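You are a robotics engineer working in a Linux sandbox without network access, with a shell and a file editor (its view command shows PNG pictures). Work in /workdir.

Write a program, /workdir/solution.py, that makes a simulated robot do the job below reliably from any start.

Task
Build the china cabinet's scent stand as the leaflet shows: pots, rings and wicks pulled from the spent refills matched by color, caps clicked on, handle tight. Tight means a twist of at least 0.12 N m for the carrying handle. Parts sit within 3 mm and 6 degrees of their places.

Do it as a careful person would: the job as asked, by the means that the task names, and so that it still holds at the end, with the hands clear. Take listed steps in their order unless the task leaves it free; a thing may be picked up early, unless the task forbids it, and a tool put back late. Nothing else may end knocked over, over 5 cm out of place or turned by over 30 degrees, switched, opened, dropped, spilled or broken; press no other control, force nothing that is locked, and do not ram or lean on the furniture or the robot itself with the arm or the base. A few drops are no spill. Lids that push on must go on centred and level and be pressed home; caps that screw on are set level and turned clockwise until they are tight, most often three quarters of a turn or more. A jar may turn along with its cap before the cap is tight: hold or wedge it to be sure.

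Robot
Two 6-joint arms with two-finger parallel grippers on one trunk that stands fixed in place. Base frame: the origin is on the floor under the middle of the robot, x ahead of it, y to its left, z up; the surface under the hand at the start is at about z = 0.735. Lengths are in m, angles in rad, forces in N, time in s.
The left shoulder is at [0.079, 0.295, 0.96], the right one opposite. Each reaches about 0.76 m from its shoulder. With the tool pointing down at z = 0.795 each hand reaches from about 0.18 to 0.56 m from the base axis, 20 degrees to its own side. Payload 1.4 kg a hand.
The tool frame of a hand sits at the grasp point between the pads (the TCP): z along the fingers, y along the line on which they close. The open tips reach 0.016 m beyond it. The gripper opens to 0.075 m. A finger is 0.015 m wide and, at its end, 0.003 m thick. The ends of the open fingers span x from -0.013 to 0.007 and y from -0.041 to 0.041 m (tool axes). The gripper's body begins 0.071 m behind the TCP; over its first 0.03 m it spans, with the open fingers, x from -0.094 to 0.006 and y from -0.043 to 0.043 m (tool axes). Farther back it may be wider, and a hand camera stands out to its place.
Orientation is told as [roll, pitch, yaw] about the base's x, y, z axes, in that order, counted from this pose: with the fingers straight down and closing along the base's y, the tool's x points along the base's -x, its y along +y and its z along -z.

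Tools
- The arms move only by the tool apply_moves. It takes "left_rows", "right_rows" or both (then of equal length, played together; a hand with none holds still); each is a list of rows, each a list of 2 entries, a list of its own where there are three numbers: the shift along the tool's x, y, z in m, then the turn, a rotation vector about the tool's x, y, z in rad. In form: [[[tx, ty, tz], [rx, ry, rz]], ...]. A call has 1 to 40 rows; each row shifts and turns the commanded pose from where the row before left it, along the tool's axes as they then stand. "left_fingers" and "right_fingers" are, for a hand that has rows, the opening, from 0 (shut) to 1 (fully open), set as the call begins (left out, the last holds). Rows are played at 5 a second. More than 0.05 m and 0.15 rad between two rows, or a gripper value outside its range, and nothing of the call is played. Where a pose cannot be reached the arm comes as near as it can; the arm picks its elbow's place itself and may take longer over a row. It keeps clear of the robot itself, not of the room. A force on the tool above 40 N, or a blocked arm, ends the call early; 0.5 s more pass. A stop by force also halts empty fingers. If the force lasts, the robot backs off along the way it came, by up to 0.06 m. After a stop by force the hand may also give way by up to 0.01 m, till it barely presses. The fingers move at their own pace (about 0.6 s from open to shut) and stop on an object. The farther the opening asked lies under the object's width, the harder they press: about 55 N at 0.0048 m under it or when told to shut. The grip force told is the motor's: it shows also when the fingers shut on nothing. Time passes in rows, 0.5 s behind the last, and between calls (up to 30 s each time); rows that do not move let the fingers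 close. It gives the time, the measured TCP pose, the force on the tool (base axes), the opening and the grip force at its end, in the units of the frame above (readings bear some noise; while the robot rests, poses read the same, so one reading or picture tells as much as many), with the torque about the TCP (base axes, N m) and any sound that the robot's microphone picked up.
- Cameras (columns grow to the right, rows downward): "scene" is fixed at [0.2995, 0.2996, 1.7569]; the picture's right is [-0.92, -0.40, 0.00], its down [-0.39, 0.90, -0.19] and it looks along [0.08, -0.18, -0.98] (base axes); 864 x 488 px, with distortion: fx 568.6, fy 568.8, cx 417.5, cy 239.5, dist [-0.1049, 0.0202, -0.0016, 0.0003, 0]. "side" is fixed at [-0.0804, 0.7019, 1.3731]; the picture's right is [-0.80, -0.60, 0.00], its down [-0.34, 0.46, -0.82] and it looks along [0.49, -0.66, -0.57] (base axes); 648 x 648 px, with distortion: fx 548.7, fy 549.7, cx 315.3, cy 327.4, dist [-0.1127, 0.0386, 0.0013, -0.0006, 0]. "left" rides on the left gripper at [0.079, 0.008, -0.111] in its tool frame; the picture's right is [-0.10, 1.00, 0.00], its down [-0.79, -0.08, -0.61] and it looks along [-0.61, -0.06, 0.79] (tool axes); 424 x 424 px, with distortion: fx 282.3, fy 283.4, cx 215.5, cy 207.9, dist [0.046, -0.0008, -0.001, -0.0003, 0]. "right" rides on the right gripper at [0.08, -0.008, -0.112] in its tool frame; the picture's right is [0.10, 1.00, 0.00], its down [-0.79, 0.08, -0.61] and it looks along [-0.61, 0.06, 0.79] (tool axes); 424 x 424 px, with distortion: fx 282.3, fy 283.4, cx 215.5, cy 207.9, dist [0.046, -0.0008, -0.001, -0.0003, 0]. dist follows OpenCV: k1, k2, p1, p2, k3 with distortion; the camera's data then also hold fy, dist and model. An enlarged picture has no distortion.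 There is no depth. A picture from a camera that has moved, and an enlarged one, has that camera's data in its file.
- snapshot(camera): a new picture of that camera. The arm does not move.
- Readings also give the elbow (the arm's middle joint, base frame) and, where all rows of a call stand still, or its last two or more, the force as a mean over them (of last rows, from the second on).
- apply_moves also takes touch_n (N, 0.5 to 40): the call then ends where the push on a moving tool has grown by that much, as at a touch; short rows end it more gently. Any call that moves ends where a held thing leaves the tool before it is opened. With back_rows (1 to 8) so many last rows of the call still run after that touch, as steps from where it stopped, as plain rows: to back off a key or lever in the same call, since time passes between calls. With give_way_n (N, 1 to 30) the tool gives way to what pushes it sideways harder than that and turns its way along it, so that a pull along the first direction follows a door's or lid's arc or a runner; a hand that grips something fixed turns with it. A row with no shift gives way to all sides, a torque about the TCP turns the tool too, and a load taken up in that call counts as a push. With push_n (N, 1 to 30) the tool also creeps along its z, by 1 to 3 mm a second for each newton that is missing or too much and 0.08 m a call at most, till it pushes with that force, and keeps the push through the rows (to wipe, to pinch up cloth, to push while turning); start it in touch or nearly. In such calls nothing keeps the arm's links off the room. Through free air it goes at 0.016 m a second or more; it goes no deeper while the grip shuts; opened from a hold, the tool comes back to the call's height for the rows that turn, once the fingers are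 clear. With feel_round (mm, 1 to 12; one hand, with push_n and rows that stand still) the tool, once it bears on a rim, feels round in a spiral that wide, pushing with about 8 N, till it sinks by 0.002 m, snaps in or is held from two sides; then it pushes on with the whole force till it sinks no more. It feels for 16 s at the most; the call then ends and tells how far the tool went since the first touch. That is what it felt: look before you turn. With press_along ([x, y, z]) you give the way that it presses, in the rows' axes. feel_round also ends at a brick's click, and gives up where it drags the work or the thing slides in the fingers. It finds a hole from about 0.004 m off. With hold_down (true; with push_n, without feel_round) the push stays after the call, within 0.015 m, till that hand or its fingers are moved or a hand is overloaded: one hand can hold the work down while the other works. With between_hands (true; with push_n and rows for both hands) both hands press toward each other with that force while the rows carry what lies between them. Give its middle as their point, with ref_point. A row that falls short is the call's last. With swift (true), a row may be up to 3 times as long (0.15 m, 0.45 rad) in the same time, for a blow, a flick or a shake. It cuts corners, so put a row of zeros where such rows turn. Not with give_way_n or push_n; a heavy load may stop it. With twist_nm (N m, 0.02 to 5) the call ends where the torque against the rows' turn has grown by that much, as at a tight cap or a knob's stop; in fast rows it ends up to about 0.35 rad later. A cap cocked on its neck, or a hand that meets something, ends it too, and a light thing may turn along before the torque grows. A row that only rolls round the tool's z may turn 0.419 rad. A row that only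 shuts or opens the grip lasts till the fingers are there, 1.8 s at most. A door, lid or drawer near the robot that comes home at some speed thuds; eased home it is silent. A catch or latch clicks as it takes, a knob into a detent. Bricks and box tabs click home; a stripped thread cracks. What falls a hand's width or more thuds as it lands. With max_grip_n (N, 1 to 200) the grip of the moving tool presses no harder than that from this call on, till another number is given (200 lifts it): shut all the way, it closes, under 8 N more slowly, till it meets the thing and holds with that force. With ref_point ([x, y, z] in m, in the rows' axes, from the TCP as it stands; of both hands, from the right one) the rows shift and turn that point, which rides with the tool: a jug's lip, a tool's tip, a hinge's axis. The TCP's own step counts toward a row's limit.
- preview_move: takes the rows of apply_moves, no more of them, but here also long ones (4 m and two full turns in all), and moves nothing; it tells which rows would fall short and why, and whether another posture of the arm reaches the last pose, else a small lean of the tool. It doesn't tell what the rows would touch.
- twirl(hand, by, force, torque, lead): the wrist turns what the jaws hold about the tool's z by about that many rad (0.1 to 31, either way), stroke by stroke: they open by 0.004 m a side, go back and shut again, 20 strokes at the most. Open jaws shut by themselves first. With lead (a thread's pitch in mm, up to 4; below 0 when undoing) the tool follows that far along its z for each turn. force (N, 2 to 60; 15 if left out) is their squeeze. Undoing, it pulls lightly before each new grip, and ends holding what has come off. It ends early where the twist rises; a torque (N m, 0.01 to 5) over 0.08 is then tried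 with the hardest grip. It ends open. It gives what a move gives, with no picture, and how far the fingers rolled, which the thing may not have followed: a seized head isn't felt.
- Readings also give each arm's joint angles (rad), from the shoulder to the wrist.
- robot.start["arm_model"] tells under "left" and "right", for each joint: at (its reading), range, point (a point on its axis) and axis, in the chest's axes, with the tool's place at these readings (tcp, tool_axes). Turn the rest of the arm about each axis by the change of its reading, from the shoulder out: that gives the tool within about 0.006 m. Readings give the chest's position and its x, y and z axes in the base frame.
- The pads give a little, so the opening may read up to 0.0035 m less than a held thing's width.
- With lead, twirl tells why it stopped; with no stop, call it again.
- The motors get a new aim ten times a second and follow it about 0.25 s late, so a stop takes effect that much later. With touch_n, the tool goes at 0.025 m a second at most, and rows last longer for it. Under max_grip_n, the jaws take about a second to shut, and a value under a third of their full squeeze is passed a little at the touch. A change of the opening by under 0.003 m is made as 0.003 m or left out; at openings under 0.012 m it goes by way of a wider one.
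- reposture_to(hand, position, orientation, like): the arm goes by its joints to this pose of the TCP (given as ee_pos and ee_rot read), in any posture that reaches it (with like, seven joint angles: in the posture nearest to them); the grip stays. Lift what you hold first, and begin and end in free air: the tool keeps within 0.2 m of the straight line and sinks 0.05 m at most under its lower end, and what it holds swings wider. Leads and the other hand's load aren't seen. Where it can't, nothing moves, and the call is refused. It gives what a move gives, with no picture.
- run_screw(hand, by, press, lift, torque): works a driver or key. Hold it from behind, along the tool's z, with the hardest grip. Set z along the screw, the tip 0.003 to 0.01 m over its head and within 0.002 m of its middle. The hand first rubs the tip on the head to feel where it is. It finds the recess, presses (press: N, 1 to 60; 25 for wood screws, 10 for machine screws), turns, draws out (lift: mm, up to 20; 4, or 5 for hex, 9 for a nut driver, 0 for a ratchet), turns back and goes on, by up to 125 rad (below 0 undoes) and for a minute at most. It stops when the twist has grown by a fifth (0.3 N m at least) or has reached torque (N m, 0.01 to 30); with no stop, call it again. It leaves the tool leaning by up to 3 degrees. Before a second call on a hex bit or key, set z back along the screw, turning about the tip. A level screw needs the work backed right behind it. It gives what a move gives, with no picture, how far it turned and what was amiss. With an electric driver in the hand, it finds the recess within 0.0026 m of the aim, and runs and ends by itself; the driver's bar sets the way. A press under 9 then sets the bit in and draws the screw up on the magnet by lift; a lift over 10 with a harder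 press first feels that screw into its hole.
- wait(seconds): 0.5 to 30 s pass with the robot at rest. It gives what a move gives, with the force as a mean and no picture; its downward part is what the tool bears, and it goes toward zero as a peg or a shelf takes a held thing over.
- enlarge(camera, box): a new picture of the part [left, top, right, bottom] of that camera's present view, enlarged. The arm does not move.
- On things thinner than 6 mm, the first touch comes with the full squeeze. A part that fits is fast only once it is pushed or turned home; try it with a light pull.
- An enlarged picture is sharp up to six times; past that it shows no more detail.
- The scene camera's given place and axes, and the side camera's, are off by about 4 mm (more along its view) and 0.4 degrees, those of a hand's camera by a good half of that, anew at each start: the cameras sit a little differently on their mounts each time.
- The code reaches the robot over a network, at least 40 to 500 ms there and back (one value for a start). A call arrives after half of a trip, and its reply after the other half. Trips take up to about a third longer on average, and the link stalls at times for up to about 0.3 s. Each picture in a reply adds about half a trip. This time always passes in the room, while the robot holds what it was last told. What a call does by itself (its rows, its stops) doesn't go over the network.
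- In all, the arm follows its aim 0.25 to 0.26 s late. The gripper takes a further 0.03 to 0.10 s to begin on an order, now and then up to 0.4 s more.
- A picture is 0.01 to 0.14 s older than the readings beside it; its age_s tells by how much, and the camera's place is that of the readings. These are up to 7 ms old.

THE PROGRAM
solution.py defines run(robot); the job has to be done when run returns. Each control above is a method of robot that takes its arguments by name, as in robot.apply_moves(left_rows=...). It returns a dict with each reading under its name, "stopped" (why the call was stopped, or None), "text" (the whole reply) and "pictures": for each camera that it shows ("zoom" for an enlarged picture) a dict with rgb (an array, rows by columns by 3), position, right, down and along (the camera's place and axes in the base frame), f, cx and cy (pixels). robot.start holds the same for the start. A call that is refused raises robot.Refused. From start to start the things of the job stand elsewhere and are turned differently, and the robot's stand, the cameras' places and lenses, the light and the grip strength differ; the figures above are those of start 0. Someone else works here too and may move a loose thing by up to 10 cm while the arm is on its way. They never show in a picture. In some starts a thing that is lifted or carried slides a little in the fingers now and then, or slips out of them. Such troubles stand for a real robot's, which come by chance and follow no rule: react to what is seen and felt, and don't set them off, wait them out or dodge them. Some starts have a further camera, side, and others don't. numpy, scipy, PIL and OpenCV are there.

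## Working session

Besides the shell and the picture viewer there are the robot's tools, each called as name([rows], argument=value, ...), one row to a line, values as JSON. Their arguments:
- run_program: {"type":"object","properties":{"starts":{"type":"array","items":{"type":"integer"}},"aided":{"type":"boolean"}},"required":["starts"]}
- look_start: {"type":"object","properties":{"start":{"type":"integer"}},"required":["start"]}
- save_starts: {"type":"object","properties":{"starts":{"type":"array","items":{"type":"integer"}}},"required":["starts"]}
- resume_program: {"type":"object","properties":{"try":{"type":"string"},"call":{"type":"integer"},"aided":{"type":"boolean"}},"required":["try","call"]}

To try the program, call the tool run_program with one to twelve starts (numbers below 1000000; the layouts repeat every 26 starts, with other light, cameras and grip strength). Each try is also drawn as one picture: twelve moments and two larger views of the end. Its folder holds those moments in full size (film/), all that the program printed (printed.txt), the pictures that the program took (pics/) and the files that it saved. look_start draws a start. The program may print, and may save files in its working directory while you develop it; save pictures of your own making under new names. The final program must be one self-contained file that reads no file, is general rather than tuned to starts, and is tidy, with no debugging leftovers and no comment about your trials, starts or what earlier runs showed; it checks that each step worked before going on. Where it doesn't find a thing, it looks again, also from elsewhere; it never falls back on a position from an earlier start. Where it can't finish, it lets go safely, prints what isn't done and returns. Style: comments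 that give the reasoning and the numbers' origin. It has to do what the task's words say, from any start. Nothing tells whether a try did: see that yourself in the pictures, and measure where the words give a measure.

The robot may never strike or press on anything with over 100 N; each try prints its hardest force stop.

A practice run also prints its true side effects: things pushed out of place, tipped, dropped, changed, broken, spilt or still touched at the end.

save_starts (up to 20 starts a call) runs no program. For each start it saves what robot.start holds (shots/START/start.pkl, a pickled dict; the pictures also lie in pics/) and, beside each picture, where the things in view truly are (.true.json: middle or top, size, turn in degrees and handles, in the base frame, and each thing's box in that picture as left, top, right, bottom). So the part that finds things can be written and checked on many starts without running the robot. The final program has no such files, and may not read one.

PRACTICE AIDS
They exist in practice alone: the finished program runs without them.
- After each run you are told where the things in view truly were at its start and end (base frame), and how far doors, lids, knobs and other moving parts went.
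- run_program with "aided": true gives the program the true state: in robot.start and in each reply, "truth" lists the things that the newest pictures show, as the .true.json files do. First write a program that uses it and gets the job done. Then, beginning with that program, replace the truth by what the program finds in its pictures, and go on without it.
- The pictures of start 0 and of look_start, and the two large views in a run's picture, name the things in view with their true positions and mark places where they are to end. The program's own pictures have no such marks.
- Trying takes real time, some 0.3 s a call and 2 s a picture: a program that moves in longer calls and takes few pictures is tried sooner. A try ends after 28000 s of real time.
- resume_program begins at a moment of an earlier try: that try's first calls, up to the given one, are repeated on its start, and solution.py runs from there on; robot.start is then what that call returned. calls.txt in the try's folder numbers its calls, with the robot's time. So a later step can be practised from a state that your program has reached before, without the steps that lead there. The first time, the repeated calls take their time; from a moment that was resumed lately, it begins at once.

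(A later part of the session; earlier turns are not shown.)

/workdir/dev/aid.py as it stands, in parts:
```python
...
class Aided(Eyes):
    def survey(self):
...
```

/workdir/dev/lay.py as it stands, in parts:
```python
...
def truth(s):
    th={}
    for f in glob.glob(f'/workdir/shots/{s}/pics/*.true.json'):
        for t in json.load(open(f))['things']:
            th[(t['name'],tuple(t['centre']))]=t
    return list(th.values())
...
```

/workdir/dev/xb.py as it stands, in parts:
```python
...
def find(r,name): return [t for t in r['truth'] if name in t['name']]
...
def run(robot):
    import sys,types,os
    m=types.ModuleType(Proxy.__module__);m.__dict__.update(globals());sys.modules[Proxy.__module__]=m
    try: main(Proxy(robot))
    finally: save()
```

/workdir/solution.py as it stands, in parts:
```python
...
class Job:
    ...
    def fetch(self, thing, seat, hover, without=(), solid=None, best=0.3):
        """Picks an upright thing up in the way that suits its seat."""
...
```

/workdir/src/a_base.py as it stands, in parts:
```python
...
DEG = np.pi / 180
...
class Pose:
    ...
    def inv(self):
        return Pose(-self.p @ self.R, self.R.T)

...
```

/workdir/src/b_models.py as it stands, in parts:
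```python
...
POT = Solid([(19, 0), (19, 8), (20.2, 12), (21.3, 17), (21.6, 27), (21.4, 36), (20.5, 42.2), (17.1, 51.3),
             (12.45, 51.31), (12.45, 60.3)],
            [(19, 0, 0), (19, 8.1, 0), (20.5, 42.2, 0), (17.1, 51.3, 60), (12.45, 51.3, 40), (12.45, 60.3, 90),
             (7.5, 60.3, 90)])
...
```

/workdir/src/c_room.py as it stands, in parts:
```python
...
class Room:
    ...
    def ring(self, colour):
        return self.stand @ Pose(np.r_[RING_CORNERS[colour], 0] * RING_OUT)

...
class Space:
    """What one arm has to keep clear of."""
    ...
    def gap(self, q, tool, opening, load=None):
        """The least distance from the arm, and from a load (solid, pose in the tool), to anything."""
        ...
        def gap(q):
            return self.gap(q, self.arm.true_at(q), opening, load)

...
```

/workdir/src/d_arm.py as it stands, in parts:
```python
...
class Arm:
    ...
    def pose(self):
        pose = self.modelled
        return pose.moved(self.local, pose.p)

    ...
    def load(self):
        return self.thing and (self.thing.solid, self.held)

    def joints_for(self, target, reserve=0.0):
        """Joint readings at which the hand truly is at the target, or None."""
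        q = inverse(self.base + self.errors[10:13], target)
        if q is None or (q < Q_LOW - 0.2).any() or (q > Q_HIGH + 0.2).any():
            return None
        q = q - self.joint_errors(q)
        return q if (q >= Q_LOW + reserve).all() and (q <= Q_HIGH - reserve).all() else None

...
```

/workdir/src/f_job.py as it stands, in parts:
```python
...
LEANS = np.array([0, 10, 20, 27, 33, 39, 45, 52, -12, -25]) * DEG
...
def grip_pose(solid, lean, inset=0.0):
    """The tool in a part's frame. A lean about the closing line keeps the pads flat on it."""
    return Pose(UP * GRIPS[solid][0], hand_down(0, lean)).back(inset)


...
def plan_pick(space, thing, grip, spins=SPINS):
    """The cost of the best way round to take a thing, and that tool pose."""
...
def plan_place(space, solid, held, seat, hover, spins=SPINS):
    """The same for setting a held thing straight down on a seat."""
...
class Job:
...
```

```bash
cd /workdir && cat src/f_job.py
```

```text
# ------------------------------------------------------------------- planning

# Where along its axis a part is taken, how wide it is there, and how much wider the fingers open.
GRIPS = {POT: (0.033, 0.043, 0.018), REFILL: (0.080, 0.007, 0.020), WICK: (0.075, 0.007, 0.020),
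         BOTTLE: (0.064, 0.019, 0.018), CAP: (0.021, 0.0315, 0.018), HANDLE: (0.114, 0.0286, 0.020)}
STAND_OFF = 0.055  # the hand looks from this far before it goes in, and leaves as far
LIFT = 0.04
SPINS = np.arange(0, 360, 12) * DEG
LEANS = np.array([0, 10, 20, 27, 33, 39, 45, 52, -12, -25]) * DEG
NOTHING = (np.inf, None)


def grip_pose(solid, lean, inset=0.0):
    """The tool in a part's frame. A lean about the closing line keeps the pads flat on it."""
    return Pose(UP * GRIPS[solid][0], hand_down(0, lean)).back(inset)


def opening_for(solid):
    return sum(GRIPS[solid][1:])


def cheapest(options, surcharge):
    """The best of (cost, item) pairs, once a slow, non-negative surcharge is added."""
    best = NOTHING
    for cost, item in sorted(options, key=lambda option: option[0]):
        if cost >= best[0]:
            break
        more, result = surcharge(item)
        if cost + more < best[0]:
            best = cost + more, result
    return best


def narrowness(gap, least=3 * MM):
    return np.inf if gap < least else 2 * (max(0.013 - gap, 0) / 0.01) ** 2


def best_spin(space, options, least=3 * MM):
    """Options are (cost, result, stations), a station being (tool, opening, load)."""
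    reachable = []
    for cost, result, stations in options:
        postures = []
        for tool, _, _ in stations:
            postures.append(space.arm.joints_for(tool, 0.02))
            if postures[-1] is None:
                break
        else:
            reachable.append((cost + max(map(awkwardness, postures)), (result, postures, stations)))

    def surcharge(item):
        result, postures, stations = item
        gap = Space.FAR
        for q, station in zip(postures, stations):
            gap = min(gap, space.gap(q, *station))
            if gap < least:
                break
        return narrowness(gap, least), result

    return cheapest(reachable, surcharge)


def plan_pick(space, thing, grip, spins=SPINS):
    """The cost of the best way round to take a thing, and that tool pose."""
    opening, options = opening_for(thing.solid), []
    for spin in spins:
        tool = thing.pose.spun(spin) @ grip
        slant = abs(tool.R[2, 1])  # fingers that close on a slant roll a lying thing away
        if slant < 0.5 and tool.z[2] < -0.3:
            options.append((3 * slant ** 2, tool, [(tool.back(d), opening, None) for d in (0, 0.02, STAND_OFF)]
                            + [(tool + UP * LIFT, GRIPS[thing.solid][1], None)]))
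    return best_spin(space, options)


def plan_place(space, solid, held, seat, hover, spins=SPINS):
    """The same for setting a held thing straight down on a seat."""
    width, options = GRIPS[solid][1], []
    for spin in spins:
        tool = seat.spun(spin) @ held.inv()
        slant = abs(tool.R[2, 1])
        if slant < 0.5 and tool.z[2] < -0.3:
            options.append((3 * slant ** 2, tool, [(tool.back(d), width + 0.012, None) for d in (0, 0.02, STAND_OFF)]
                            + [(tool + UP * hover, width, (solid, held))]))
    return best_spin(space, options)


# -------------------------------------------------------------------- the job

WICK_IN_REFILL = 0.005  # the wick's foot over the bottle's
CAP_ON_POT = 0.0513  # the pot's shoulder


class Job:
    def __init__(self, robot):
        self.robot = robot
        self.arms = Arm(robot, "left"), Arm(robot, "right")
        self.arms[0].other, self.arms[1].other = self.arms[::-1]
        self.room = Room()
        self.eyes = Eyes(robot, self.room, self.arms)

    # ---- getting about

    def travel(self, arm, target, opening=None, pace=1.0):
        goal = arm.joints_for(target) if isinstance(target, Pose) else target
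        if goal is None:
            raise Trouble(f"out of the {arm.name} arm's reach")
        if opening is not None and opening < arm.width - 0.004:
            arm.grip(opening)
        way = Space(self.room, arm).route(arm.q, goal, arm.width, arm.load)
        if way is None:
            raise Trouble(f"no clear way for the {arm.name} arm")
        arm.follow(way, pace * (0.75 if arm.thing else 1))
        if opening is not None and opening > arm.width + 0.004:
            arm.grip(opening)

    def park(self, arm):
        """Out to its own side: clear of the other arm and of the scene camera's view."""
        rest = np.array([1.0 * arm.side, -0.25, 2.1, 1.2, 0, 0])
        if np.abs(arm.q - rest).max() > 0.15:
            self.travel(arm, rest)

    def calibrate(self, arm):
        """Six looks at the bare stand, with the wrist turned differently each time."""
        out = np.arctan2(*(self.room.stand.p - arm.base)[[1, 0]])
        views = []
        for yaw, lean, back in ((0, 0.15, 0.06), (0.9, 0, 0.09), (1.5, 0.1, 0.1), (0, 0.55, 0.12), (-0.9, 0, 0.09),
                                (-1.5, 0.1, 0.1)):
            R = turn(heading(out + np.pi / 2) * -lean) @ hand_down(out + yaw)
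            places = [Pose(self.room.stand.p - heading(out) * (back + more) + UP * 0.17, R) for more in np.arange(0, 0.2, 0.02)]
            self.travel(arm, next(place for place in places if arm.joints_for(place, 0.03) is not None), FULL_OPENING)
            views.append(arm.look())
            if len(views) in (1, 3):
                arm.find_fingers(views)
            arm.locate(views[-1], stand_edges, self.room.stand, start=lambda v, p: ring_shift(v, self.room.stand, p))

    # ---- taking and setting down

    def plan_transfer(self, thing, grips, place):
        """The arm and grip that suit both ends best; place(arm, held) prices the far end."""
        options = []
        for arm in self.arms:
            space = Space(self.room, arm, other=False)
            for cost, grip in grips:
                more, tool = plan_pick(space, thing, grip)
                options.append((cost + more, (arm, grip, tool)))
        return cheapest(options, lambda item: (place(item[0], item[1].inv())[0], item))

    def pick(self, arm, thing, tool):
        self.park(arm.other)
        grip, opening = thing.pose.inv() @ tool, opening_for(thing.solid)
        self.travel(arm, tool.back(STAND_OFF), opening)
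        if not self.eyes.inspect(arm, thing):
            raise Trouble("it is not where it was")
        tool = thing.pose @ grip
        arm.go(tool.back(0.025))
        arm.go(tool, 0.01)
        arm.settle(tool, 1.0 * MM, tries=3)
        self.clasp(arm, thing)
        self.room.loose.remove(thing)
        arm.shift(UP * LIFT, 0.012)
        if not self.eyes.in_hand(arm):
            raise Trouble("it is not in the hand")

    def clasp(self, arm, thing, width=None):
        width = width or GRIPS[thing.solid][1]
        held = arm.pose.inv() @ thing.pose
        arm.grip(0)
        if not width - 0.005 < arm.width < width + 0.003:
            raise Trouble(f"the fingers shut to {arm.width / MM:.1f} mm")
        # The pads have brought its axis midway between them.
        held = Pose(held.p, swing(held.z, held.z * [1, 0, 1]) @ held.R)
        arm.thing, arm.held = thing, Pose(held.p * [1, 0, 1], held.R)

    def let_go(self, arm, among):
        thing, arm.thing = arm.thing, None
        thing.pose = arm.pose @ arm.held
        among.append(thing)
        arm.grip(min(arm.width + 0.013, FULL_OPENING))
        arm.shift(-STAND_OFF * arm.pose.z, 0.015)
        return thing

    def hover(self, arm, seat, height, without=(), spins=SPINS):
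        """Brings the held thing over a seat; returns the seat, spun as the hand has it."""
        space = Space(self.room, arm, without)
        _, tool = plan_place(space, arm.thing.solid, arm.held, seat, height, spins)
        if tool is None:
            raise Trouble("no room for the hand at its place")
        seat = tool @ arm.held
        self.travel(arm, tool + UP * height)
        return seat

    def lower(self, arm, seat, heights):
        """Lowers the held thing step by step, steering its foot on to the seat's axis."""
        foot = arm.held.p
        arm.go((seat + UP * heights[0]) @ arm.held.inv(), 0.01)
        arm.settle((seat + UP * heights[0]) @ arm.held.inv(), point=foot)
        level = arm.pose(foot)[2] - seat.p[2]
        for height in heights[1:]:
            arm.shift(0.5 * flat(seat.p - arm.pose(foot)) + UP * (height - level), 0.006)
            level = height
        return arm.pose(foot)[2] - seat.p[2]

    def set_down(self, arm, seat, spins=SPINS):
        seat = self.hover(arm, seat, 0.03, spins=spins)
        self.eyes.in_hand(arm)
        tool = seat @ arm.held.inv()
        arm.go(tool + UP * 0.008, 0.01)
        arm.go(tool + UP * -0.004, 0.004)
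        thing = self.let_go(arm, self.room.loose)
        thing.pose = seat
        return thing

    # ---- the leaflet's steps

    def find(self, among, solid, colour=None):
        return next((t for t in among if t.solid is solid and colour in (None, t.colour)), None)

    def fetch(self, thing, seat, hover, without=(), solid=None, best=0.3):
        """Picks an upright thing up in the way that suits its seat."""
        spaces = {arm: Space(self.room, arm, [thing, *without], other=False) for arm in self.arms}
        grips = [(1.5 * (lean - best) ** 2, grip_pose(thing.solid, lean)) for lean in LEANS]
        _, plan = self.plan_transfer(thing, grips, lambda arm, held: plan_place(spaces[arm], thing.solid, held, seat, hover))
        if plan is None:
            raise Trouble("no grip suits both its place and its seat")
        arm, _, tool = plan
        self.pick(arm, thing, tool)
        return arm

    def seat_pot(self, colour):
        pot = self.find(self.room.loose, POT, colour)
        arm = self.fetch(pot, self.room.ring(colour), 0.03)
        seat = self.hover(arm, self.room.ring(colour), 0.03)
        self.eyes.sight_stand(arm)
        self.eyes.in_hand(arm)
        print("pot rests", self.lower(arm, seat, np.array([11, 7, 3, -5]) * MM))
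        self.let_go(arm, self.room.built).pose = seat

    def plan_meeting(self, arm, helper):
        """Where the helper takes the bottle's body, level from the far side, while the other
        hand holds it from above. Leaning the bottle a little spares both wrists."""
        spaces = {a: Space(self.room, a, other=False) for a in self.arms}
        side_grip, options = Pose(UP * 0.018, hand_down(np.pi, np.pi / 2)), []
        facing = arm.held.inv().R[:, 1]
        for x, y, z, yaw, tilt in product((0.3, 0.35, 0.4), (-0.08, 0, 0.08), (0.88, 0.91, 0.94), (75, 90, 105), (0, 15, 30)):
            bottle = Pose([x, y, z], turn(UP * -arm.side * yaw * DEG) @ turn([0, -tilt * DEG, 0]))
            mine = bottle.spun(np.pi / 2 - np.arctan2(facing[1], facing[0])) @ arm.held.inv()
            theirs = bottle @ side_grip
            stations = [(arm, mine, 0.04, arm.load), (arm, mine + 0.085 * bottle.z, 0.04, None),
                        (helper, theirs, 0.065, None), (helper, theirs.back(STAND_OFF), 0.065, None)]
            postures = [a.joints_for(tool, 0.05) for a, tool, _, _ in stations]
            if all(q is not None for q in postures):
                options.append((sum(map(awkwardness, postures)) / 2 + (tilt * DEG) ** 2, (postures, stations)))

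        def surcharge(item):
            gap = min(spaces[s[0]].gap(q, *s[1:]) for q, s in zip(*item))
            return narrowness(gap - 0.015), (item[1][0][1], item[1][2][1])

        return cheapest(options, surcharge)[1]

    def move_wick(self, colour):
        refill, pot = self.find(self.room.loose, REFILL, colour), self.find(self.room.built, POT, colour)
        home = refill.pose
        arm = self.fetch(refill, pot.pose, 0.07, [pot], best=0.4)
        helper = arm.other
        mine, theirs = self.plan_meeting(arm, helper)
        side_grip = (mine @ arm.held).inv() @ theirs
        self.travel(arm, mine)
        refill.pose = arm.pose @ arm.held
        self.travel(helper, (refill.pose @ side_grip).back(STAND_OFF), 0.065)
        self.eyes.inspect(helper, refill)
        helper.go(refill.pose @ side_grip, 0.012)
        helper.settle(refill.pose @ side_grip, 1.0 * MM, tries=3)
        self.clasp(helper, refill, 0.0414)
        print(arm.shift(0.085 * refill.pose.z, 0.006)[-60:])
        arm.thing, arm.held = Thing(WICK, refill.pose, colour), arm.held @ Pose(UP * WICK_IN_REFILL)
        neck_grip = arm.held.inv()
        refill.solid = BOTTLE
        self.eyes.in_hand(arm)
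        meeting = helper.q
        self.travel(helper, meeting + [0.8 * helper.side, -0.2, 0, 0, 0, 0])
        self.insert_wick(arm, pot)
        # hand the bottle back
        self.travel(arm, mine.back(STAND_OFF) + UP * 0.02, opening_for(BOTTLE))
        self.travel(helper, meeting)
        self.eyes.in_hand(helper)
        refill.pose = helper.pose @ helper.held
        tool = refill.pose @ Pose(UP * GRIPS[BOTTLE][0], neck_grip.R)
        arm.go(tool.back(STAND_OFF))
        grip = refill.pose.inv() @ tool
        self.eyes.inspect(arm, refill)
        arm.go(refill.pose @ grip, 0.012)
        arm.settle(refill.pose @ grip, 1.0 * MM, tries=3)
        self.clasp(arm, refill)
        helper.thing = None
        helper.grip(0.065)
        helper.shift(-STAND_OFF * helper.pose.z)
        self.set_down(arm, home, np.array([0, -8, 8]) * DEG)

    def insert_wick(self, arm, pot):
        seat = self.hover(arm, pot.pose + UP * WICK_IN_REFILL, 0.07, [pot])
        self.eyes.sight_stand(arm)
        self.eyes.in_hand(arm)
        print("wick rests", self.lower(arm, seat, np.array([60, 54, 48, 38, 24, 10, 3]) * MM))
        self.press(arm, 12)
        self.let_go(arm, self.room.built).pose = seat

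    def free_spots(self, thing):
        """Places on the mat well clear of everything, the handiest first."""
        others = np.vstack([t.pose(t.solid.skin[::4]) for t in self.room.things if t is not thing])[:, :2]
        spots = self.room.mat([(x, y, 0) for x in np.arange(-0.12, 0.1, 0.03) for y in np.arange(-0.36, 0.361, 0.03)])
        spots = spots[self.room.ground(spots, 0.035) == MAT_Z]
        clear = cdist(spots[:, :2], others).min(1)
        return [(3 * max(0.09 - c, 0) + 0.3 * norm(spot - thing.middle), spot) for spot, c in zip(spots, clear) if c > 0.045]

    def stand_up(self, thing):
        """Turns a lying thing upright: the hand takes it leaning one way and sets it down leaning the other."""
        spaces = {arm: Space(self.room, arm, [thing], other=False) for arm in self.arms}
        spots = self.free_spots(thing)

        def place(arm, held):
            def try_spot(spot):
                cost, tool = plan_place(spaces[arm], thing.solid, held, Pose(spot), 0.03)
                return cost, spot

            return cheapest([(cost + 3 * abs(norm(flat(spot - arm.base)) - 0.42), spot) for cost, spot in spots], try_spot)

        grips = [(0, grip_pose(thing.solid, lean * DEG, 0.007)) for lean in (50, -40)]
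        _, plan = self.plan_transfer(thing, grips, place)
        if plan is None:
            raise Trouble("can't stand it up")
        arm, _, tool = plan
        self.pick(arm, thing, tool)
        self.set_down(arm, Pose(place(arm, arm.held)[1]))

    def cap_pot(self, colour, cap):
        pot, wick = (self.find(self.room.built, solid, colour) for solid in (POT, WICK))
        if not cap.upright:
            self.stand_up(cap)
        seat = pot.pose + UP * CAP_ON_POT
        arm = self.fetch(cap, seat, 0.045, [pot, wick], best=0.15)
        seat = self.hover(arm, seat, 0.045, [pot, wick])
        self.eyes.sight_stand(arm)
        self.eyes.in_hand(arm)
        print("cap rests", self.lower(arm, seat, np.array([13, 10, 7, 4, 0]) * MM))
        self.press(arm, 30)
        self.let_go(arm, self.room.built).pose = seat

    def press(self, arm, most):
        rest = arm.aim
        for force in np.arange(4, most + 1, 4.0):
            text = arm.play(arm.line(arm.straining(rest, -UP * force, arm.held.p), 0.006))
            st(arm, f"press {force} foot {arm.pose(arm.held.p)} tilt {(arm.pose @ arm.held).z}");jl(arm)
            if "click" in text:
                break
        arm.play(arm.line(rest, 0.01))
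```

```bash
cd /workdir && cat dev/b.sh dev/xb.py dev/aid.py dev/e10.py dev/show.py dev/ov.py dev/lay.py
```

```text
#!/bin/bash
# experiment build: library + helpers + given experiment files
cd /workdir; cat src/[a-f]_*.py dev/xb.py $(for f in "$@"; do echo dev/$f; done) > solution.py; python3 -m py_compile solution.py

import pickle,time
np.set_printoptions(precision=4,suppress=True,linewidth=200)
LOG=[]
SOLIDS=dict(POT=POT,BOTTLE=BOTTLE,REFILL=REFILL,WICK=WICK,CAP=CAP,HANDLE=HANDLE,STUD=STUD)
def sname(s): return [k for k,v in SOLIDS.items() if v is s][0]
class Pk(pickle.Pickler):
    def persistent_id(s,o): return sname(o) if isinstance(o,Solid) else None
class Un(pickle.Unpickler):
    def persistent_load(s,k): return SOLIDS[k]
class Proxy:
    def __init__(s,robot): s.r=robot;s.n=0;s.start=robot.start;s.Refused=robot.Refused;s.last=None
    def __getattr__(s,k):
        if k.startswith('__') or k=='r': raise AttributeError(k)
        f=getattr(s.r,k)
        def g(**kw):
            s.n+=1;s.last=f(**kw)
            return s.last
        return g
    def __getstate__(s): return dict(n=s.n,start=s.start,last=None)
def ckpt(name,job):
    job.arms[0].call('wait',seconds=0.5)
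    with open(f'ck_{name}.pkl','wb') as f: Pk(f).dump(job)
    print('CKPT',name,'call',job.robot.n,'t',job.arms[0].reply['t'],'cpu',round(time.process_time()))
def restore(run,name,robot):
    import glob
    job=Un(open(glob.glob(f'/workdir/runs/{run}*/ck_{name}.pkl')[0],'rb')).load();job.robot.r=robot.r;job.robot.Refused=robot.Refused;return job
def PR(p): return None if p is None else (p.p.copy(),p.R.copy())
def keep(tag,view,**k):
    if view is None: return None
    LOG.append(dict(tag=tag,rgb=view.rgb,p=view.pose.p,R=view.pose.R,f=view.f,c=view.centre,dist=view.dist,**k));return view
def save(): pickle.dump(LOG,open('log.pkl','wb'))
def find(r,name): return [t for t in r['truth'] if name in t['name']]
def tr(robot,*names,cam='side'):
    r=robot.snapshot(camera=cam);return [(t['name'][:12],t['centre'],t['tilt'],t['yaw']) for name in names for t in find(r,name)]
def st(a,tag,why=None):
    extra=[l for l in a.reply['text'].split('\n') if not l.startswith(('left_','right_','chest','t:','left joints','right joints'))]
    print(tag,'t',a.reply['t'],'lag',np.round((a.aim.p-a.read.p)*1e3,1),'F',np.round(a.force,1),'T',a.torque,'w',a.width,a.reply[a.name+'_gripper_force'],'|',' ; '.join(extra)[:400])
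def ball(P,r): return np.array(P)+r*np.vstack([EYE,-EYE])
def fixed_zoom(robot,cam,P,rad,tag):
    v=View(robot.start['pictures'][cam]);P=np.array(P);r=robot.enlarge(camera=cam,box=v.box_round(ball(P,rad),60));return keep(tag,View(r['pictures']['zoom']),truth=r.get('truth'))
def jl(a,tag=''):
    LOG.append(dict(tag='joint',name=a.name,note=tag,qa=inverse(a.base,a.aim),q=a.q,F=a.force,T=a.torque,base=a.base,read=PR(a.read),aim=PR(a.aim)))
def run(robot):
    import sys,types,os
    m=types.ModuleType(Proxy.__module__);m.__dict__.update(globals());sys.modules[Proxy.__module__]=m
    try: main(Proxy(robot))
    finally: save()
FLAVOUR=dict(red='cherry',yellow='lemon',green='pine',purple='lilac')
def tname(t): return {POT:f'{t.colour} scent',REFILL:FLAVOUR.get(t.colour),BOTTLE:FLAVOUR.get(t.colour),WICK:f'{t.colour} wick',CAP:'cap',HANDLE:'handle'}[t.solid]
def truth_pose(d,solid):
    R=EYE if d['tilt']<45 else turn(UP*d['yaw']*DEG)@turn([0,np.pi/2,0])
    h=0.061 if solid is REFILL else solid.height
    return Pose(np.array(d['centre'])-R[:,2]*h/2,R)
def state(eyes,arm): return dict(arm=arm.name,tool=PR(arm.pose),width=arm.width,truth=eyes.robot.last.get('truth'),stand=PR(eyes.room.stand),mat=PR(eyes.room.mat),
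    things=[(sname(t.solid),t.colour,PR(t.pose)) for t in eyes.room.things],other=(PR(arm.other.pose),arm.other.width))
class Aided(Eyes):
    def survey(self):
        room=self.room;T={}
        for r in(self.robot.start,self.robot.snapshot(camera='scene')):
            for d in r['truth']:
                if not any(d['name']==e['name'] and norm(np.subtract(d['centre'],e['centre']))<0.028 for e in T.values()): T[len(T)]=d
        T=dict(truth=list(T.values()));hd=find(T,'handle')[0]['centre']
        room.stand=Pose([hd[0]-0.135,hd[1],PLATE_Z]);room.mat=Pose([hd[0]-0.115,hd[1],MAT_Z])
        for solid,colour in [(s,c) for s in(POT,REFILL) for c in HUES]+[(CAP,None),(HANDLE,None)]:
            t=Thing(solid,None,colour)
            for d in find(T,tname(t)): room.loose.append(Thing(solid,truth_pose(d,solid),colour))
        print(len(room.loose),'things')
    def inspect(self,arm,t):
        v=arm.look(ball(t.middle,t.solid.height/2+0.02));keep('inspect',v,kind=sname(t.solid),colour=t.colour,guess=PR(t.pose),**state(self,arm))
        h=0.061 if t.solid is REFILL else t.solid.height;mid=t.pose(UP*h/2)
        D=sorted(find(self.robot.last,tname(t)),key=lambda d:norm(d['centre']-mid))
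        if not D: print('not seen');return True
        t.pose=t.pose+(D[0]['centre']-mid);print('inspect',tname(t),(D[0]['centre']-mid)*1e3,D[0]['tilt'])
        return norm(D[0]['centre']-mid)<0.015
    def in_hand(self,arm):
        t=arm.thing;P=arm.pose@arm.held;h=0.061 if t.solid is REFILL else t.solid.height;mid=P(UP*h/2)
        v=arm.look(ball(P(UP*t.solid.height/2),t.solid.height/2+0.012));keep('held',v,kind=sname(t.solid),colour=t.colour,guess=PR(P),**state(self,arm))
        D=sorted(find(self.robot.last,tname(t)),key=lambda d:norm(d['centre']-mid))
        if D: print('held',tname(t),(D[0]['centre']-mid)*1e3,D[0]['tilt'],'model tilt',round(np.arccos(P.z[2])/DEG,1),'w',arm.width,'lean',round(np.arccos(-arm.held.z[2])/DEG))
        return True
def again(f,*a):
    for i in range(2):
        try: return f(*a)
        except Trouble as e:
            print('TROUBLE',e)
            if 'not where' not in str(e) or i: raise
def main(robot):
    job=Job(robot);job.eyes.__class__=Aided;job.eyes.survey();L,R=job.arms
    job.park(L);job.calibrate(R);job.park(R);job.calibrate(L);ckpt('cal',job)
    for c in('yellow','purple','red','green'): again(job.seat_pot,c);print(tr(robot,c+' scent'),job.room.ring(c).p)
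    ckpt('pots',job)
    again(job.move_wick,'yellow');print(tr(robot,'yellow','lemon'));ckpt('wick',job)
    cap=[t for t in job.room.loose if t.solid is CAP][0]
    again(job.cap_pot,'yellow',cap);print(tr(robot,'yellow','cap'));ckpt('cap',job)
    fixed_zoom(robot,'side',job.room.stand.p+UP*.04,0.1,'end')
import sys,pickle,glob;sys.path.insert(0,'/workdir/dev')
from mont import mont
d=sorted(glob.glob('/workdir/runs/*'))[-1] if sys.argv[1]=='-' else sys.argv[1]
L=pickle.load(open(d+'/log.pkl','rb'));tags=sys.argv[4:]
L=[l for l in L if 'rgb' in l and (not tags or l['tag'] in tags)]
import cv2
ims=[cv2.resize(l['rgb'][...,::-1],None,fx=424/l['rgb'].shape[0],fy=424/l['rgb'].shape[0],interpolation=cv2.INTER_AREA) for l in L]
ims=[i[:,(i.shape[1]-424)//2:][:,:424].copy() for i in ims]
for i,l in zip(ims,L): cv2.putText(i,l['tag'],(30,14),0,.5,(0,255,255),1)
mont(ims,'/workdir/pics/m1.png',int(sys.argv[2]),float(sys.argv[3]))
import sys,glob,pickle
sys.path.insert(0,'/workdir/dev')
exec(''.join(open(f).read() for f in sorted(glob.glob('/workdir/src/[a-f]_*.py'))))
from mont import mont
np.set_printoptions(precision=4,suppress=True,linewidth=200)
def lview(l):
    R=l['R'];return View(dict(rgb=l['rgb'],right=R[:,0],down=R[:,1],along=R[:,2],position=l['p'],f=l['f'][0],fy=l['f'][1],cx=l['c'][0],cy=l['c'][1],dist=l['dist']))
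def load(run,*tags):
    d=sorted(glob.glob(f'/workdir/runs/{run}*'))[0]
    return [l for l in pickle.load(open(d+'/log.pkl','rb')) if not tags or l['tag'] in tags]
def draw(view,points,scale=1,im=None,col=(0,255,255),rad=1):
    if im is None: im=cv2.resize(view.rgb[...,::-1],None,fx=scale,fy=scale,interpolation=cv2.INTER_CUBIC)
    if len(points):
        for u in view.pixel(np.array(points)):
            if np.abs(u).max()<5000: cv2.circle(im,tuple(int(x) for x in ((u+.5)*scale-.5)*8),int(rad*8),col,-1,cv2.LINE_AA,3)
    return im
def medges(model,pose,view): return posed_edges(model(pose.inv()(view.pose.p)),pose)[:,:3]
def fit_shape(make,x0,views,poses,free,reaches=(14,10,6,4,3,2,2,2),prior=1.0,shown=None):
    """make(x)->model(eye). joint fit of the shape and per-view poses (free: 6 sigmas)"""
    x=np.array(x0,float);tw=[np.zeros(6) for _ in views];n=len(x)
    for reach in reaches:
        H=np.zeros((n+6*len(views),)*2);g=np.zeros(len(H));res=[]
        for k,(v,P) in enumerate(zip(views,poses)):
            Q=P.moved(tw[k],P.p);eye=Q.inv()(v.pose.p)
            E=posed_edges(make(x)(eye),Q);ok=v.inside(E[:,:3])
            if shown: ok&=shown(v,E[:,:3])
            E=E[ok];uv,nrm,off,found=seek_edges(v,E,reach)
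            J=np.zeros((len(E),len(H)))
            for i in range(n):
                y=x.copy();y[i]+=0.02;E2=posed_edges(make(y)(eye),Q)
                d=norm(E2[None,:,:3]-E[:,None,:3]);j=d.argmin(1)
                J[:,i]=((v.pixel(E2[j,:3])-uv)*nrm).sum(1)/0.02*(d.min(1)<1e-4)
            G=np.stack([((v.pixel(E[:,:3]+1e-5*e)-uv)*nrm).sum(1)*1e5 for e in EYE],1)
            J[:,n+6*k:n+6*k+6]=np.hstack([G,cross(E[:,:3]-Q.p,G)])
            w=found/(1+(off/max(reach/2,1))**2)**2
            H+=(J.T*w)@J;g+=(J.T*w)@off;res.append((np.abs(off)<1.2)[found].sum()/len(E))
        pr=np.r_[np.ones(n)/np.asarray(prior)**2,np.tile(1/np.array(free)**2,len(views))]
        s=np.linalg.solve(H+np.diag(pr),g-pr*np.r_[x-x0,np.concatenate(tw)])
        x+=s[:n];tw=[t+s[n+6*k:n+6*k+6] for k,t in enumerate(tw)]
    return x,tw,np.round(res,2)
import json,glob,pickle,numpy as np,cv2
def truth(s):
    th={}
    for f in glob.glob(f'/workdir/shots/{s}/pics/*.true.json'):
        for t in json.load(open(f))['things']:
            th[(t['name'],tuple(t['centre']))]=t
    return list(th.values())
if __name__=='__main__':
  for s in range(26):
    T=truth(s); d=pickle.load(open(f'/workdir/shots/{s}/start.pkl','rb'))
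    h=[t for t in T if 'handle' in t['name']][0]['centre']
    print(s,'h',h[:2],'caps',[(t['centre'][0],t['centre'][1],round(t['centre'][2]*1000),int(t['yaw'])) for t in T if 'cap' in t['name']],'cam',np.round(d['pictures']['scene']['position'],2),int(d['pictures']['scene']['f']),'side' in d['pictures'])
  P=np.array([t['centre'][:2] for s in range(26) for t in truth(s) if 'pot' in t['name']]);print(P.min(0),P.max(0))
  P=np.array([d[k+'_ee_pos'] for s in range(26) for d in [pickle.load(open(f'/workdir/shots/{s}/start.pkl','rb'))] for k in('left','right')]);print(P[::2].min(0),P[::2].max(0),P[1::2].min(0),P[1::2].max(0))
```

View /workdir/start0/pics/000_side.png

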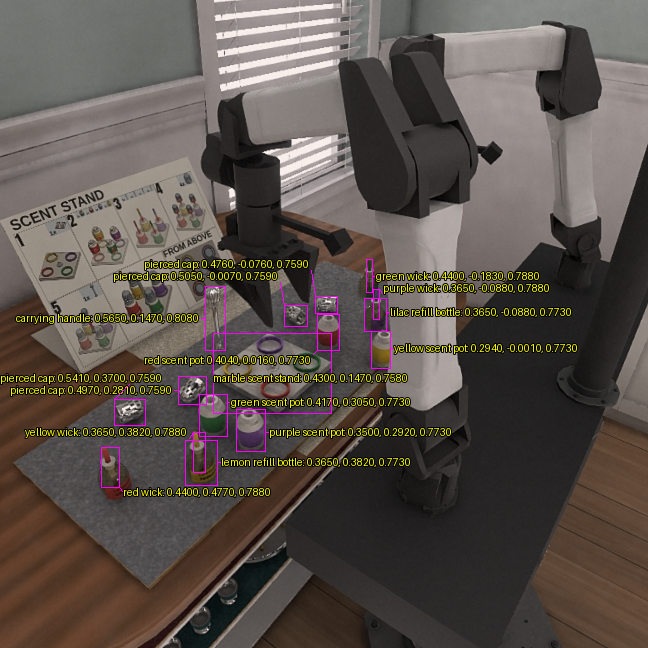

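View /workdir/start0/pics/000_scene.png

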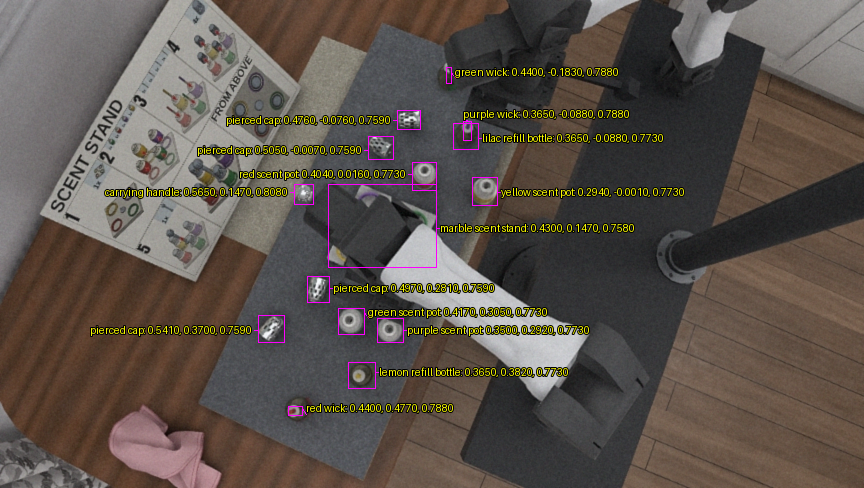

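```bash
cd /workdir && cat runs/014*/printed.txt | cut -c1-220; python3 dev/lay.py
```

```text
12 things
CKPT cal call 28 t 52.3 cpu 1
inspect yellow scent [0. 0. 0.] 0
held yellow scent [-0.1156  0.3855  0.4065] 2 model tilt 1.8 w 0.042 lean 52
stand True [-0.6008 -0.6119 -0.5819  2.2137  0.8464 -2.6263]
held yellow scent [ 1.1169 -0.4723  4.9076] 1 model tilt 1.4 w 0.042 lean 52
pot rests 0.0008995836944752922
[('yellow scent', [0.473, 0.09, 0.789], 0, -161.0)] [0.473 0.09  0.759]
inspect purple scent [0. 0. 0.] 0
held purple scent [ 1.1165 -1.1112 -0.3463] 2 model tilt 1.7 w 0.0411 lean 52
stand True [-0.5548  0.6    -0.5335 -2.6967  0.2938  1.6172]
held purple scent [-0.9371  0.0977  3.5145] 1 model tilt 1.3 w 0.0411 lean 52
pot rests 0.0020524258895657788
[('purple scent', [0.474, 0.004, 0.789], 0, 53.0)] [0.473 0.004 0.759]
inspect red scent [0. 0. 0.] 0
TROUBLE the right arm stopped: stopped in row 4 (right hand): the held thing left the tool; the commanded pose is now the measured one
Traceback (most recent call last):
  File "solution.py", line 1246, in run
    try: main(Proxy(robot))
         ~~~~^^^^^^^^^^^^^^
  File "solution.py", line 1290, in main
    for c in('yellow','purple','red','green'): again(job.seat_pot,c);print(tr(robot,c+' scent'),job.room.ring(c).p)
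                                               ~~~~~^^^^^^^^^^^^^^^^
  File "solution.py", line 1283, in again
    try: return f(*a)
                ~^^^^
  File "solution.py", line 1075, in seat_pot
    arm = self.fetch(pot, self.room.ring(colour), 0.03)
  File "solution.py", line 1070, in fetch
    self.pick(arm, thing, tool)
    ~~~~~~~~~^^^^^^^^^^^^^^^^^^
  File "solution.py", line 1004, in pick
    arm.shift(UP * LIFT, 0.012)
    ~~~~~~~~~^^^^^^^^^^^^^^^^^^
  File "solution.py", line 784, in shift
    return self.play(self.line(self.aim + vector, step), **options)
           ~~~~~~~~~^^^^^^^^^^^^^^^^^^^^^^^^^^^^^^^^^^^^^^^^^^^^^^^
  File "solution.py", line 755, in play
    raise Trouble(f"the {self.name} arm stopped: {reply['stopped'] or 'out of reach'}")
<run_path>.Trouble: the right arm stopped: stopped in row 4 (right hand): the held thing left the tool; the commanded pose is now the measured one
0 h [0.565, 0.147] caps [(0.497, 0.281, 759, 100), (0.505, -0.007, 759, -8), (0.541, 0.37, 759, -106), (0.476, -0.076, 759, 26)] cam [0.3  0.3  1.76] 568 True
1 h [0.565, 0.097] caps [(0.524, 0.226, 759, 46), (0.573, 0.023, 759, -27), (0.496, 0.289, 759, 0), (0.574, -0.09, 759, 27)] cam [0.48 0.08 1.83] 372 True
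2 h [0.565, -0.053] caps [(0.47, 0.136, 759, -96), (0.635, -0.127, 751, 95), (0.576, 0.176, 759, -105), (0.596, -0.265, 759, 174)] cam [0.63 0.02 1.83] 537 True
3 h [0.565, 0.047] caps [(0.578, 0.201, 759, -76), (0.54, -0.054, 759, 157), (0.489, 0.239, 759, -86), (0.579, -0.19, 759, 61)] cam [0.62 0.14 1.72] 447 True
4 h [0.565, -0.003] caps [(0.545, 0.127, 764, 0), (0.561, -0.058, 759, -113), (0.645, 0.126, 751, -42), (0.524, -0.216, 759, -69)] cam [ 0.61 -0.06  1.72] 556 True
5 h [0.565, 0.047] caps [(0.497, 0.189, 759, 103), (0.606, -0.034, 759, 100), (0.58, 0.276, 759, 156), (0.552, -0.176, 759, -153)] cam [0.33 0.21 1.78] 561 True
6 h [0.565, 0.097] caps [(0.545, 0.227, 764, 0), (0.563, -0.051, 759, 91), (0.588, 0.303, 759, 159), (0.56, -0.184, 759, -1)] cam [0.21 0.05 1.8 ] 371 True
7 h [0.565, 0.147] caps [(0.605, 0.332, 759, 93), (0.553, 0.099, 759, 170), (0.516, 0.349, 759, 180), (0.651, -0.002, 751, 61)] cam [0.7  0.17 1.72] 509 True
8 h [0.565, 0.047] caps [(0.597, 0.194, 759, -6), (0.492, -0.067, 759, 7), (0.6, 0.292, 759, -30), (0.565, -0.213, 759, -39)] cam [0.24 0.09 1.83] 482 True
9 h [0.615, 0.047] caps [(0.718, 0.242, 751, 35), (0.727, -0.058, 751, -149), (0.634, 0.291, 759, 170), (0.642, -0.149, 759, -154)] cam [0.31 0.12 1.83] 562 True
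10 h [0.565, 0.147] caps [(0.571, 0.286, 759, -166), (0.655, 0.069, 751, 18), (0.643, 0.362, 751, 7), (0.505, -0.069, 759, -54)] cam [0.66 0.49 2.05] 595 True
11 h [0.565, 0.097] caps [(0.606, 0.265, 759, 45), (0.607, -0.052, 759, 38), (0.601, 0.35, 759, 99), (0.588, -0.11, 759, 159)] cam [0.14 0.24 1.8 ] 617 True
12 h [0.515, -0.003] caps [(0.538, 0.138, 759, -2), (0.593, -0.079, 751, 12), (0.465, 0.162, 759, -99), (0.515, -0.239, 759, 138)] cam [-0.    0.09  1.8 ] 617 True
13 h [0.665, 0.047] caps [(0.645, 0.177, 764, 0), (0.608, -0.085, 759, -8), (0.598, 0.268, 759, -177), (0.62, -0.226, 759, 164)] cam [0.36 0.23 1.88] 617 True
14 h [0.565, 0.097] caps [(0.602, 0.213, 759, -96), (0.573, -0.011, 759, -146), (0.522, 0.335, 759, -148), (0.604, -0.093, 759, 116)] cam [0.69 0.1  2.09] 617 True
15 h [0.615, 0.047] caps [(0.626, 0.199, 759, 63), (0.637, -0.081, 759, 19), (0.641, 0.258, 759, 97), (0.559, -0.236, 759, -142)] cam [0.59 0.   1.87] 470 True
16 h [0.565, 0.147] caps [(0.586, 0.3, 759, -91), (0.59, 0.084, 759, -152), (0.514, 0.363, 759, -175), (0.496, -0.073, 759, 125)] cam [0.62 0.22 2.17] 596 True
17 h [0.565, 0.097] caps [(0.491, 0.28, 759, -157), (0.492, -0.053, 759, -146), (0.559, 0.314, 759, 13), (0.504, -0.163, 759, -147)] cam [0.63 0.37 1.73] 462 True
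18 h [0.565, -0.003] caps [(0.533, 0.142, 759, 157), (0.658, 0.007, 751, -120), (0.694, 0.155, 751, 168), (0.571, -0.213, 759, 85)] cam [ 0.65 -0.01  1.78] 465 True
19 h [0.615, 0.097] caps [(0.725, 0.188, 751, 116), (0.614, -0.068, 759, -145), (0.567, 0.283, 759, 158), (0.629, -0.171, 759, -41)] cam [0.3  0.38 1.74] 574 True
20 h [0.615, 0.047] caps [(0.589, 0.202, 759, -32), (0.638, -0.043, 759, -139), (0.608, 0.28, 759, 153), (0.641, -0.175, 759, -152)] cam [0.51 0.09 1.78] 440 True
21 h [0.565, 0.097] caps [(0.495, 0.262, 759, -8), (0.571, -0.003, 759, -12), (0.578, 0.332, 759, 163), (0.531, -0.172, 759, 135)] cam [0.23 0.26 1.78] 583 True
22 h [0.565, 0.097] caps [(0.545, 0.227, 764, 0), (0.555, -0.053, 759, -127), (0.545, 0.302, 764, 0), (0.627, -0.112, 756, -48)] cam [0.35 0.24 2.17] 617 True
23 h [0.565, 0.097] caps [(0.606, 0.288, 759, 53), (0.554, 0.023, 759, -111), (0.604, 0.337, 759, 171), (0.46, -0.109, 759, -100)] cam [0.64 0.16 2.17] 608 True
24 h [0.615, 0.147] caps [(0.611, 0.299, 759, 119), (0.641, 0.058, 759, 56), (0.732, 0.441, 751, -131), (0.588, -0.131, 759, -137)] cam [ 0.27 -0.    1.83] 507 True
25 h [0.615, 0.047] caps [(0.549, 0.181, 759, 132), (0.603, -0.043, 759, 166), (0.633, 0.275, 759, -48), (0.565, -0.225, 759, -15)] cam [ 0.25 -0.06  1.87] 417 True
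[ 0.251 -0.198] [0.561 0.323]
[0.2265 0.0997 0.9652] [0.339  0.4977 1.0279] [ 0.2501 -0.4678  0.9656] [ 0.3432 -0.0265  1.0239]
```

```bash
cd /workdir && cat > dev/mock.py <<'EOF'
"""Kinematic stand-in for the robot: perfect tracking, no physics. For checking plans."""
import sys,glob,pickle,time
sys.path.insert(0,'/workdir/dev')
exec(''.join(open(f).read() for f in sorted(glob.glob('/workdir/src/[a-f]_*.py'))))
exec(open('/workdir/dev/xb.py').read().split('def run(robot)')[0])
exec(open('/workdir/dev/aid.py').read())
from lay import truth
def layout(s):
    start=pickle.load(open(f'/workdir/shots/{s}/start.pkl','rb'));start['truth']=truth(s);return start
class Still:
    class Refused(Exception): pass
    def __init__(s,n): s.start=layout(n)
    def snapshot(s,camera): return s.start
def job_for(s):
    job=Job(Still(s));job.eyes.__class__=Aided;job.eyes.survey();return job
EOF
cat > dev/p8.py <<'EOF'
exec(open('/workdir/dev/mock.py').read())
job=job_for(5);room=job.room
pot=job.find(room.loose,POT,'yellow');print(pot.pose.p)
for arm in job.arms:
    sp=Space(room,arm,[pot],other=False)
    for lean in LEANS:
        g=grip_pose(POT,lean);c,tool=plan_pick(sp,pot,g);c2,t2=plan_place(sp,POT,g.inv(),room.ring('yellow'),0.03)
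        print(arm.name,round(lean/DEG),round(c,2),round(c2,2),tool and arm.joints_for(tool).round(2),t2 and arm.joints_for(t2).round(2), tool and round(sp.gap(arm.joints_for(tool),tool,0.06),4))
EOF
python3 dev/p8.py
```

```text
12 things
[ 0.368  -0.119   0.7429]
left 0 0.91 0.37 [-0.85  1.18  0.79  1.16 -0.   -1.69] [-0.38  0.96  1.15  1.01 -0.   -1.22] 0.0169
left 10 0.84 0.33 [-0.95  1.24  0.65  1.08  0.09  0.51] [-0.47  0.9   1.24  0.81 -0.01 -0.05] 0.016
left 20 0.0 0.4 [-0.93  0.99  1.14  0.63  0.04  0.11] [-0.47  0.75  1.54  0.49 -0.02 -0.05] 0.0156
left 27 0.0 0.39 [-0.94  0.89  1.37  0.39 -0.05 -0.09] [-0.47  0.67  1.72  0.27 -0.03 -0.05] 0.0156
left 33 0.0 0.35 [-0.95  0.82  1.54  0.18 -0.06 -0.09] [-0.48  0.61  1.86  0.08 -0.03 -0.05] 0.0159
left 39 0.0 0.28 [-0.95  0.78  1.69 -0.02 -0.07 -0.09] [-0.48  0.57  1.98 -0.12 -0.04 -0.05] 0.016
left 45 0.0 0.21 [-0.96  0.75  1.81 -0.22 -0.08 -0.08] [-0.53  0.56  2.07 -0.27 -0.22 -0.23] 0.0157
left 52 0.0 0.11 [-0.96  0.74  1.94 -0.46 -0.1  -0.08] [-0.54  0.56  2.19 -0.51 -0.26 -0.21] 0.0146
left -12 0.53 0.51 [-0.79  1.17  0.85  1.09  0.21 -1.63] [-0.64  0.94  1.24  0.97 -0.21  1.45] 0.0103
left -25 1.27 0.57 [-1.15  1.05  1.18  0.79 -0.43  1.81] [-0.71  1.01  1.18  1.01 -0.43  1.37] 0.0074
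right 0 0.0 inf [ 0.54  0.71  1.68  0.73 -0.   -0.09] None 0.0169
right 10 0.0 inf [ 0.54  0.57  1.91  0.46 -0.02 -0.09] None 0.016
right 20 0.0 inf [ 0.53  0.46  2.12  0.19 -0.03 -0.1 ] None 0.0131
right 27 0.01 0.39 [ 0.5   0.41  2.24  0.02 -0.15 -0.31] [ 0.75  1.07  0.95  0.63 -0.04 -0.08] 0.0144
right 33 0.04 0.35 [ 0.45  0.39  2.31 -0.07 -0.31 -0.52] [ 0.75  0.97  1.18  0.39 -0.05 -0.07] 0.0138
right 39 0.08 0.28 [ 0.65  0.38  2.4  -0.23  0.39  0.54] [ 0.75  0.9   1.37  0.17 -0.06 -0.07] 0.0123
right 45 0.14 0.19 [ 0.69  0.38  2.48 -0.4   0.46  0.52] [ 0.74  0.85  1.52 -0.04 -0.07 -0.07] 0.0122
right 52 0.35 0.1 [0.83 0.56 2.13 0.29 0.9  1.38] [ 0.74  0.82  1.67 -0.28 -0.08 -0.06] 0.0117
right -12 0.03 inf [ 0.65  0.84  1.51  0.95  0.12 -0.59] None 0.016
right -25 0.1 2.09 [ 0.81  0.83  1.64  0.87  0.38 -1.04] [ 0.57  1.27  0.68  1.06 -0.42  1.85] 0.0158
```

```bash
cd /workdir && cat > dev/p8.py <<'EOF'
exec(open('/workdir/dev/mock.py').read())
class U2(Un):
    def find_class(s,m,n):
        return globals()[n] if m=='<run_path>' else super().find_class(m,n)
job=U2(open(glob.glob('/workdir/runs/014*/ck_cal.pkl')[0],'rb')).load()
room=job.room
pot=job.find(room.loose,POT,'yellow');print(pot.pose.p)
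for arm in job.arms:
    print(arm.errors)
    sp=Space(room,arm,[pot],other=False)
    for lean in LEANS:
        g=grip_pose(POT,lean);c,tool=plan_pick(sp,pot,g);c2,t2=plan_place(sp,POT,g.inv(),room.ring('yellow'),0.03)
        print(arm.name,round(lean/DEG),round(c,2),round(c2,2),tool and arm.joints_for(tool).round(2),t2 and arm.joints_for(t2).round(2), tool and round(sp.gap(arm.joints_for(tool),tool,0.06),4))
job.pick=lambda arm,thing,tool: print(arm.name,tool.z)
job.fetch(pot,room.ring('yellow'),0.03)
EOF
python3 dev/p8.py; grep -n "best" solution.py | head -20
```

```text
[ 0.368  -0.119   0.7429]
[ 0.0019 -0.0106 -0.0007 -0.0412 -0.0137  0.0157  0.0007  0.0029  0.0021  0.0005 -0.0081 -0.0025  0.0027 -0.0006  0.0001 -0.0002]
left 0 1.38 0.43 [-0.84  1.15  0.86  1.16  0.01 -1.9 ] [-0.55  0.93  1.22  1.02  0.01  1.53] 0.0169
left 10 1.5 0.33 [-0.94  1.27  0.6   1.16  0.13  0.71] [-0.46  0.94  1.2   0.86  0.01 -0.05] 0.016
left 20 0.0 0.4 [-0.92  1.02  1.12  0.68  0.06  0.11] [-0.46  0.78  1.5   0.54  0.   -0.05] 0.0156
left 27 0.0 0.39 [-0.93  0.91  1.36  0.43 -0.03 -0.1 ] [-0.46  0.7   1.69  0.31 -0.01 -0.05] 0.0156
left 33 0.0 0.35 [-0.93  0.84  1.53  0.22 -0.04 -0.09] [-0.46  0.64  1.83  0.12 -0.01 -0.05] 0.0159
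left 39 0.0 0.28 [-0.94  0.8   1.67  0.02 -0.05 -0.09] [-0.47  0.61  1.96 -0.07 -0.01 -0.05] 0.016
left 45 0.0 0.2 [-0.94  0.77  1.8  -0.18 -0.06 -0.09] [-0.51  0.59  2.05 -0.23 -0.2  -0.23] 0.0157
left 52 0.0 0.11 [-0.94  0.76  1.93 -0.42 -0.07 -0.08] [-0.53  0.59  2.17 -0.47 -0.23 -0.22] 0.0146
left -12 0.81 0.54 [-0.77  1.21  0.8   1.15  0.22 -1.63] [-0.29  0.94  1.26  0.97  0.22 -1.56] 0.0103
left -25 1.28 0.58 [-1.13  1.07  1.18  0.82 -0.41  1.81] [-0.7   0.93  1.39  0.84 -0.42  1.6 ] 0.0074
[ 0.0007 -0.0049 -0.0002  0.0063 -0.0085 -0.0688  0.0004  0.0029  0.0023  0.0005  0.0053 -0.0001  0.0015 -0.0037  0.     -0.0012]
right 0 0.0 inf [ 0.55  0.71  1.71  0.71  0.01 -0.01] None 0.0169
right 10 0.0 inf [ 0.54  0.57  1.94  0.44 -0.01 -0.02] None 0.016
right 20 0.0 inf [ 0.53  0.46  2.14  0.17 -0.02 -0.02] None 0.0131
right 27 0.01 0.39 [ 0.5   0.41  2.27  0.   -0.14 -0.23] [ 0.76  1.06  0.99  0.6  -0.03 -0.  ] 0.0144
right 33 0.03 0.35 [ 0.45  0.39  2.34 -0.1  -0.3  -0.45] [ 0.75  0.96  1.22  0.36 -0.04 -0.  ] 0.0138
right 39 0.09 0.28 [ 0.66  0.38  2.42 -0.24  0.41  0.61] [ 0.75  0.89  1.4   0.15 -0.04  0.  ] 0.0123
right 45 0.17 0.19 [ 0.7   0.39  2.5  -0.42  0.48  0.6 ] [ 0.75  0.85  1.55 -0.06 -0.05  0.01] 0.0122
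right 52 0.39 0.1 [0.84 0.56 2.14 0.28 0.91 1.47] [ 0.75  0.82  1.7  -0.31 -0.06  0.01] 0.0117
right -12 0.02 inf [ 0.66  0.83  1.54  0.93  0.13 -0.52] None 0.016
right -25 0.09 1.64 [ 0.82  0.83  1.66  0.86  0.39 -0.96] [ 0.94  1.12  1.    0.81  0.4  -1.96] 0.0158
left [ 0.5273 -0.5856 -0.6157]
808:    """First guess for a hand not yet calibrated: the turn about the camera that best lays
868:    """The best of (cost, item) pairs, once a slow, non-negative surcharge is added."""
869:    best = NOTHING
871:        if cost >= best[0]:
874:        if cost + more < best[0]:
875:            best = cost + more, result
876:    return best
883:def best_spin(space, options, least=3 * MM):
908:    """The cost of the best way round to take a thing, and that tool pose."""
916:    return best_spin(space, options)
928:    return best_spin(space, options)
983:        """The arm and grip that suit both ends best; place(arm, held) prices the far end."""
1062:    def fetch(self, thing, seat, hover, without=(), solid=None, best=0.3):
1065:        grips = [(1.5 * (lean - best) ** 2, grip_pose(thing.solid, lean)) for lean in LEANS]
1107:        arm = self.fetch(refill, pot.pose, 0.07, [pot], best=0.4)
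1184:        arm = self.fetch(cap, seat, 0.045, [pot, wick], best=0.15)
```

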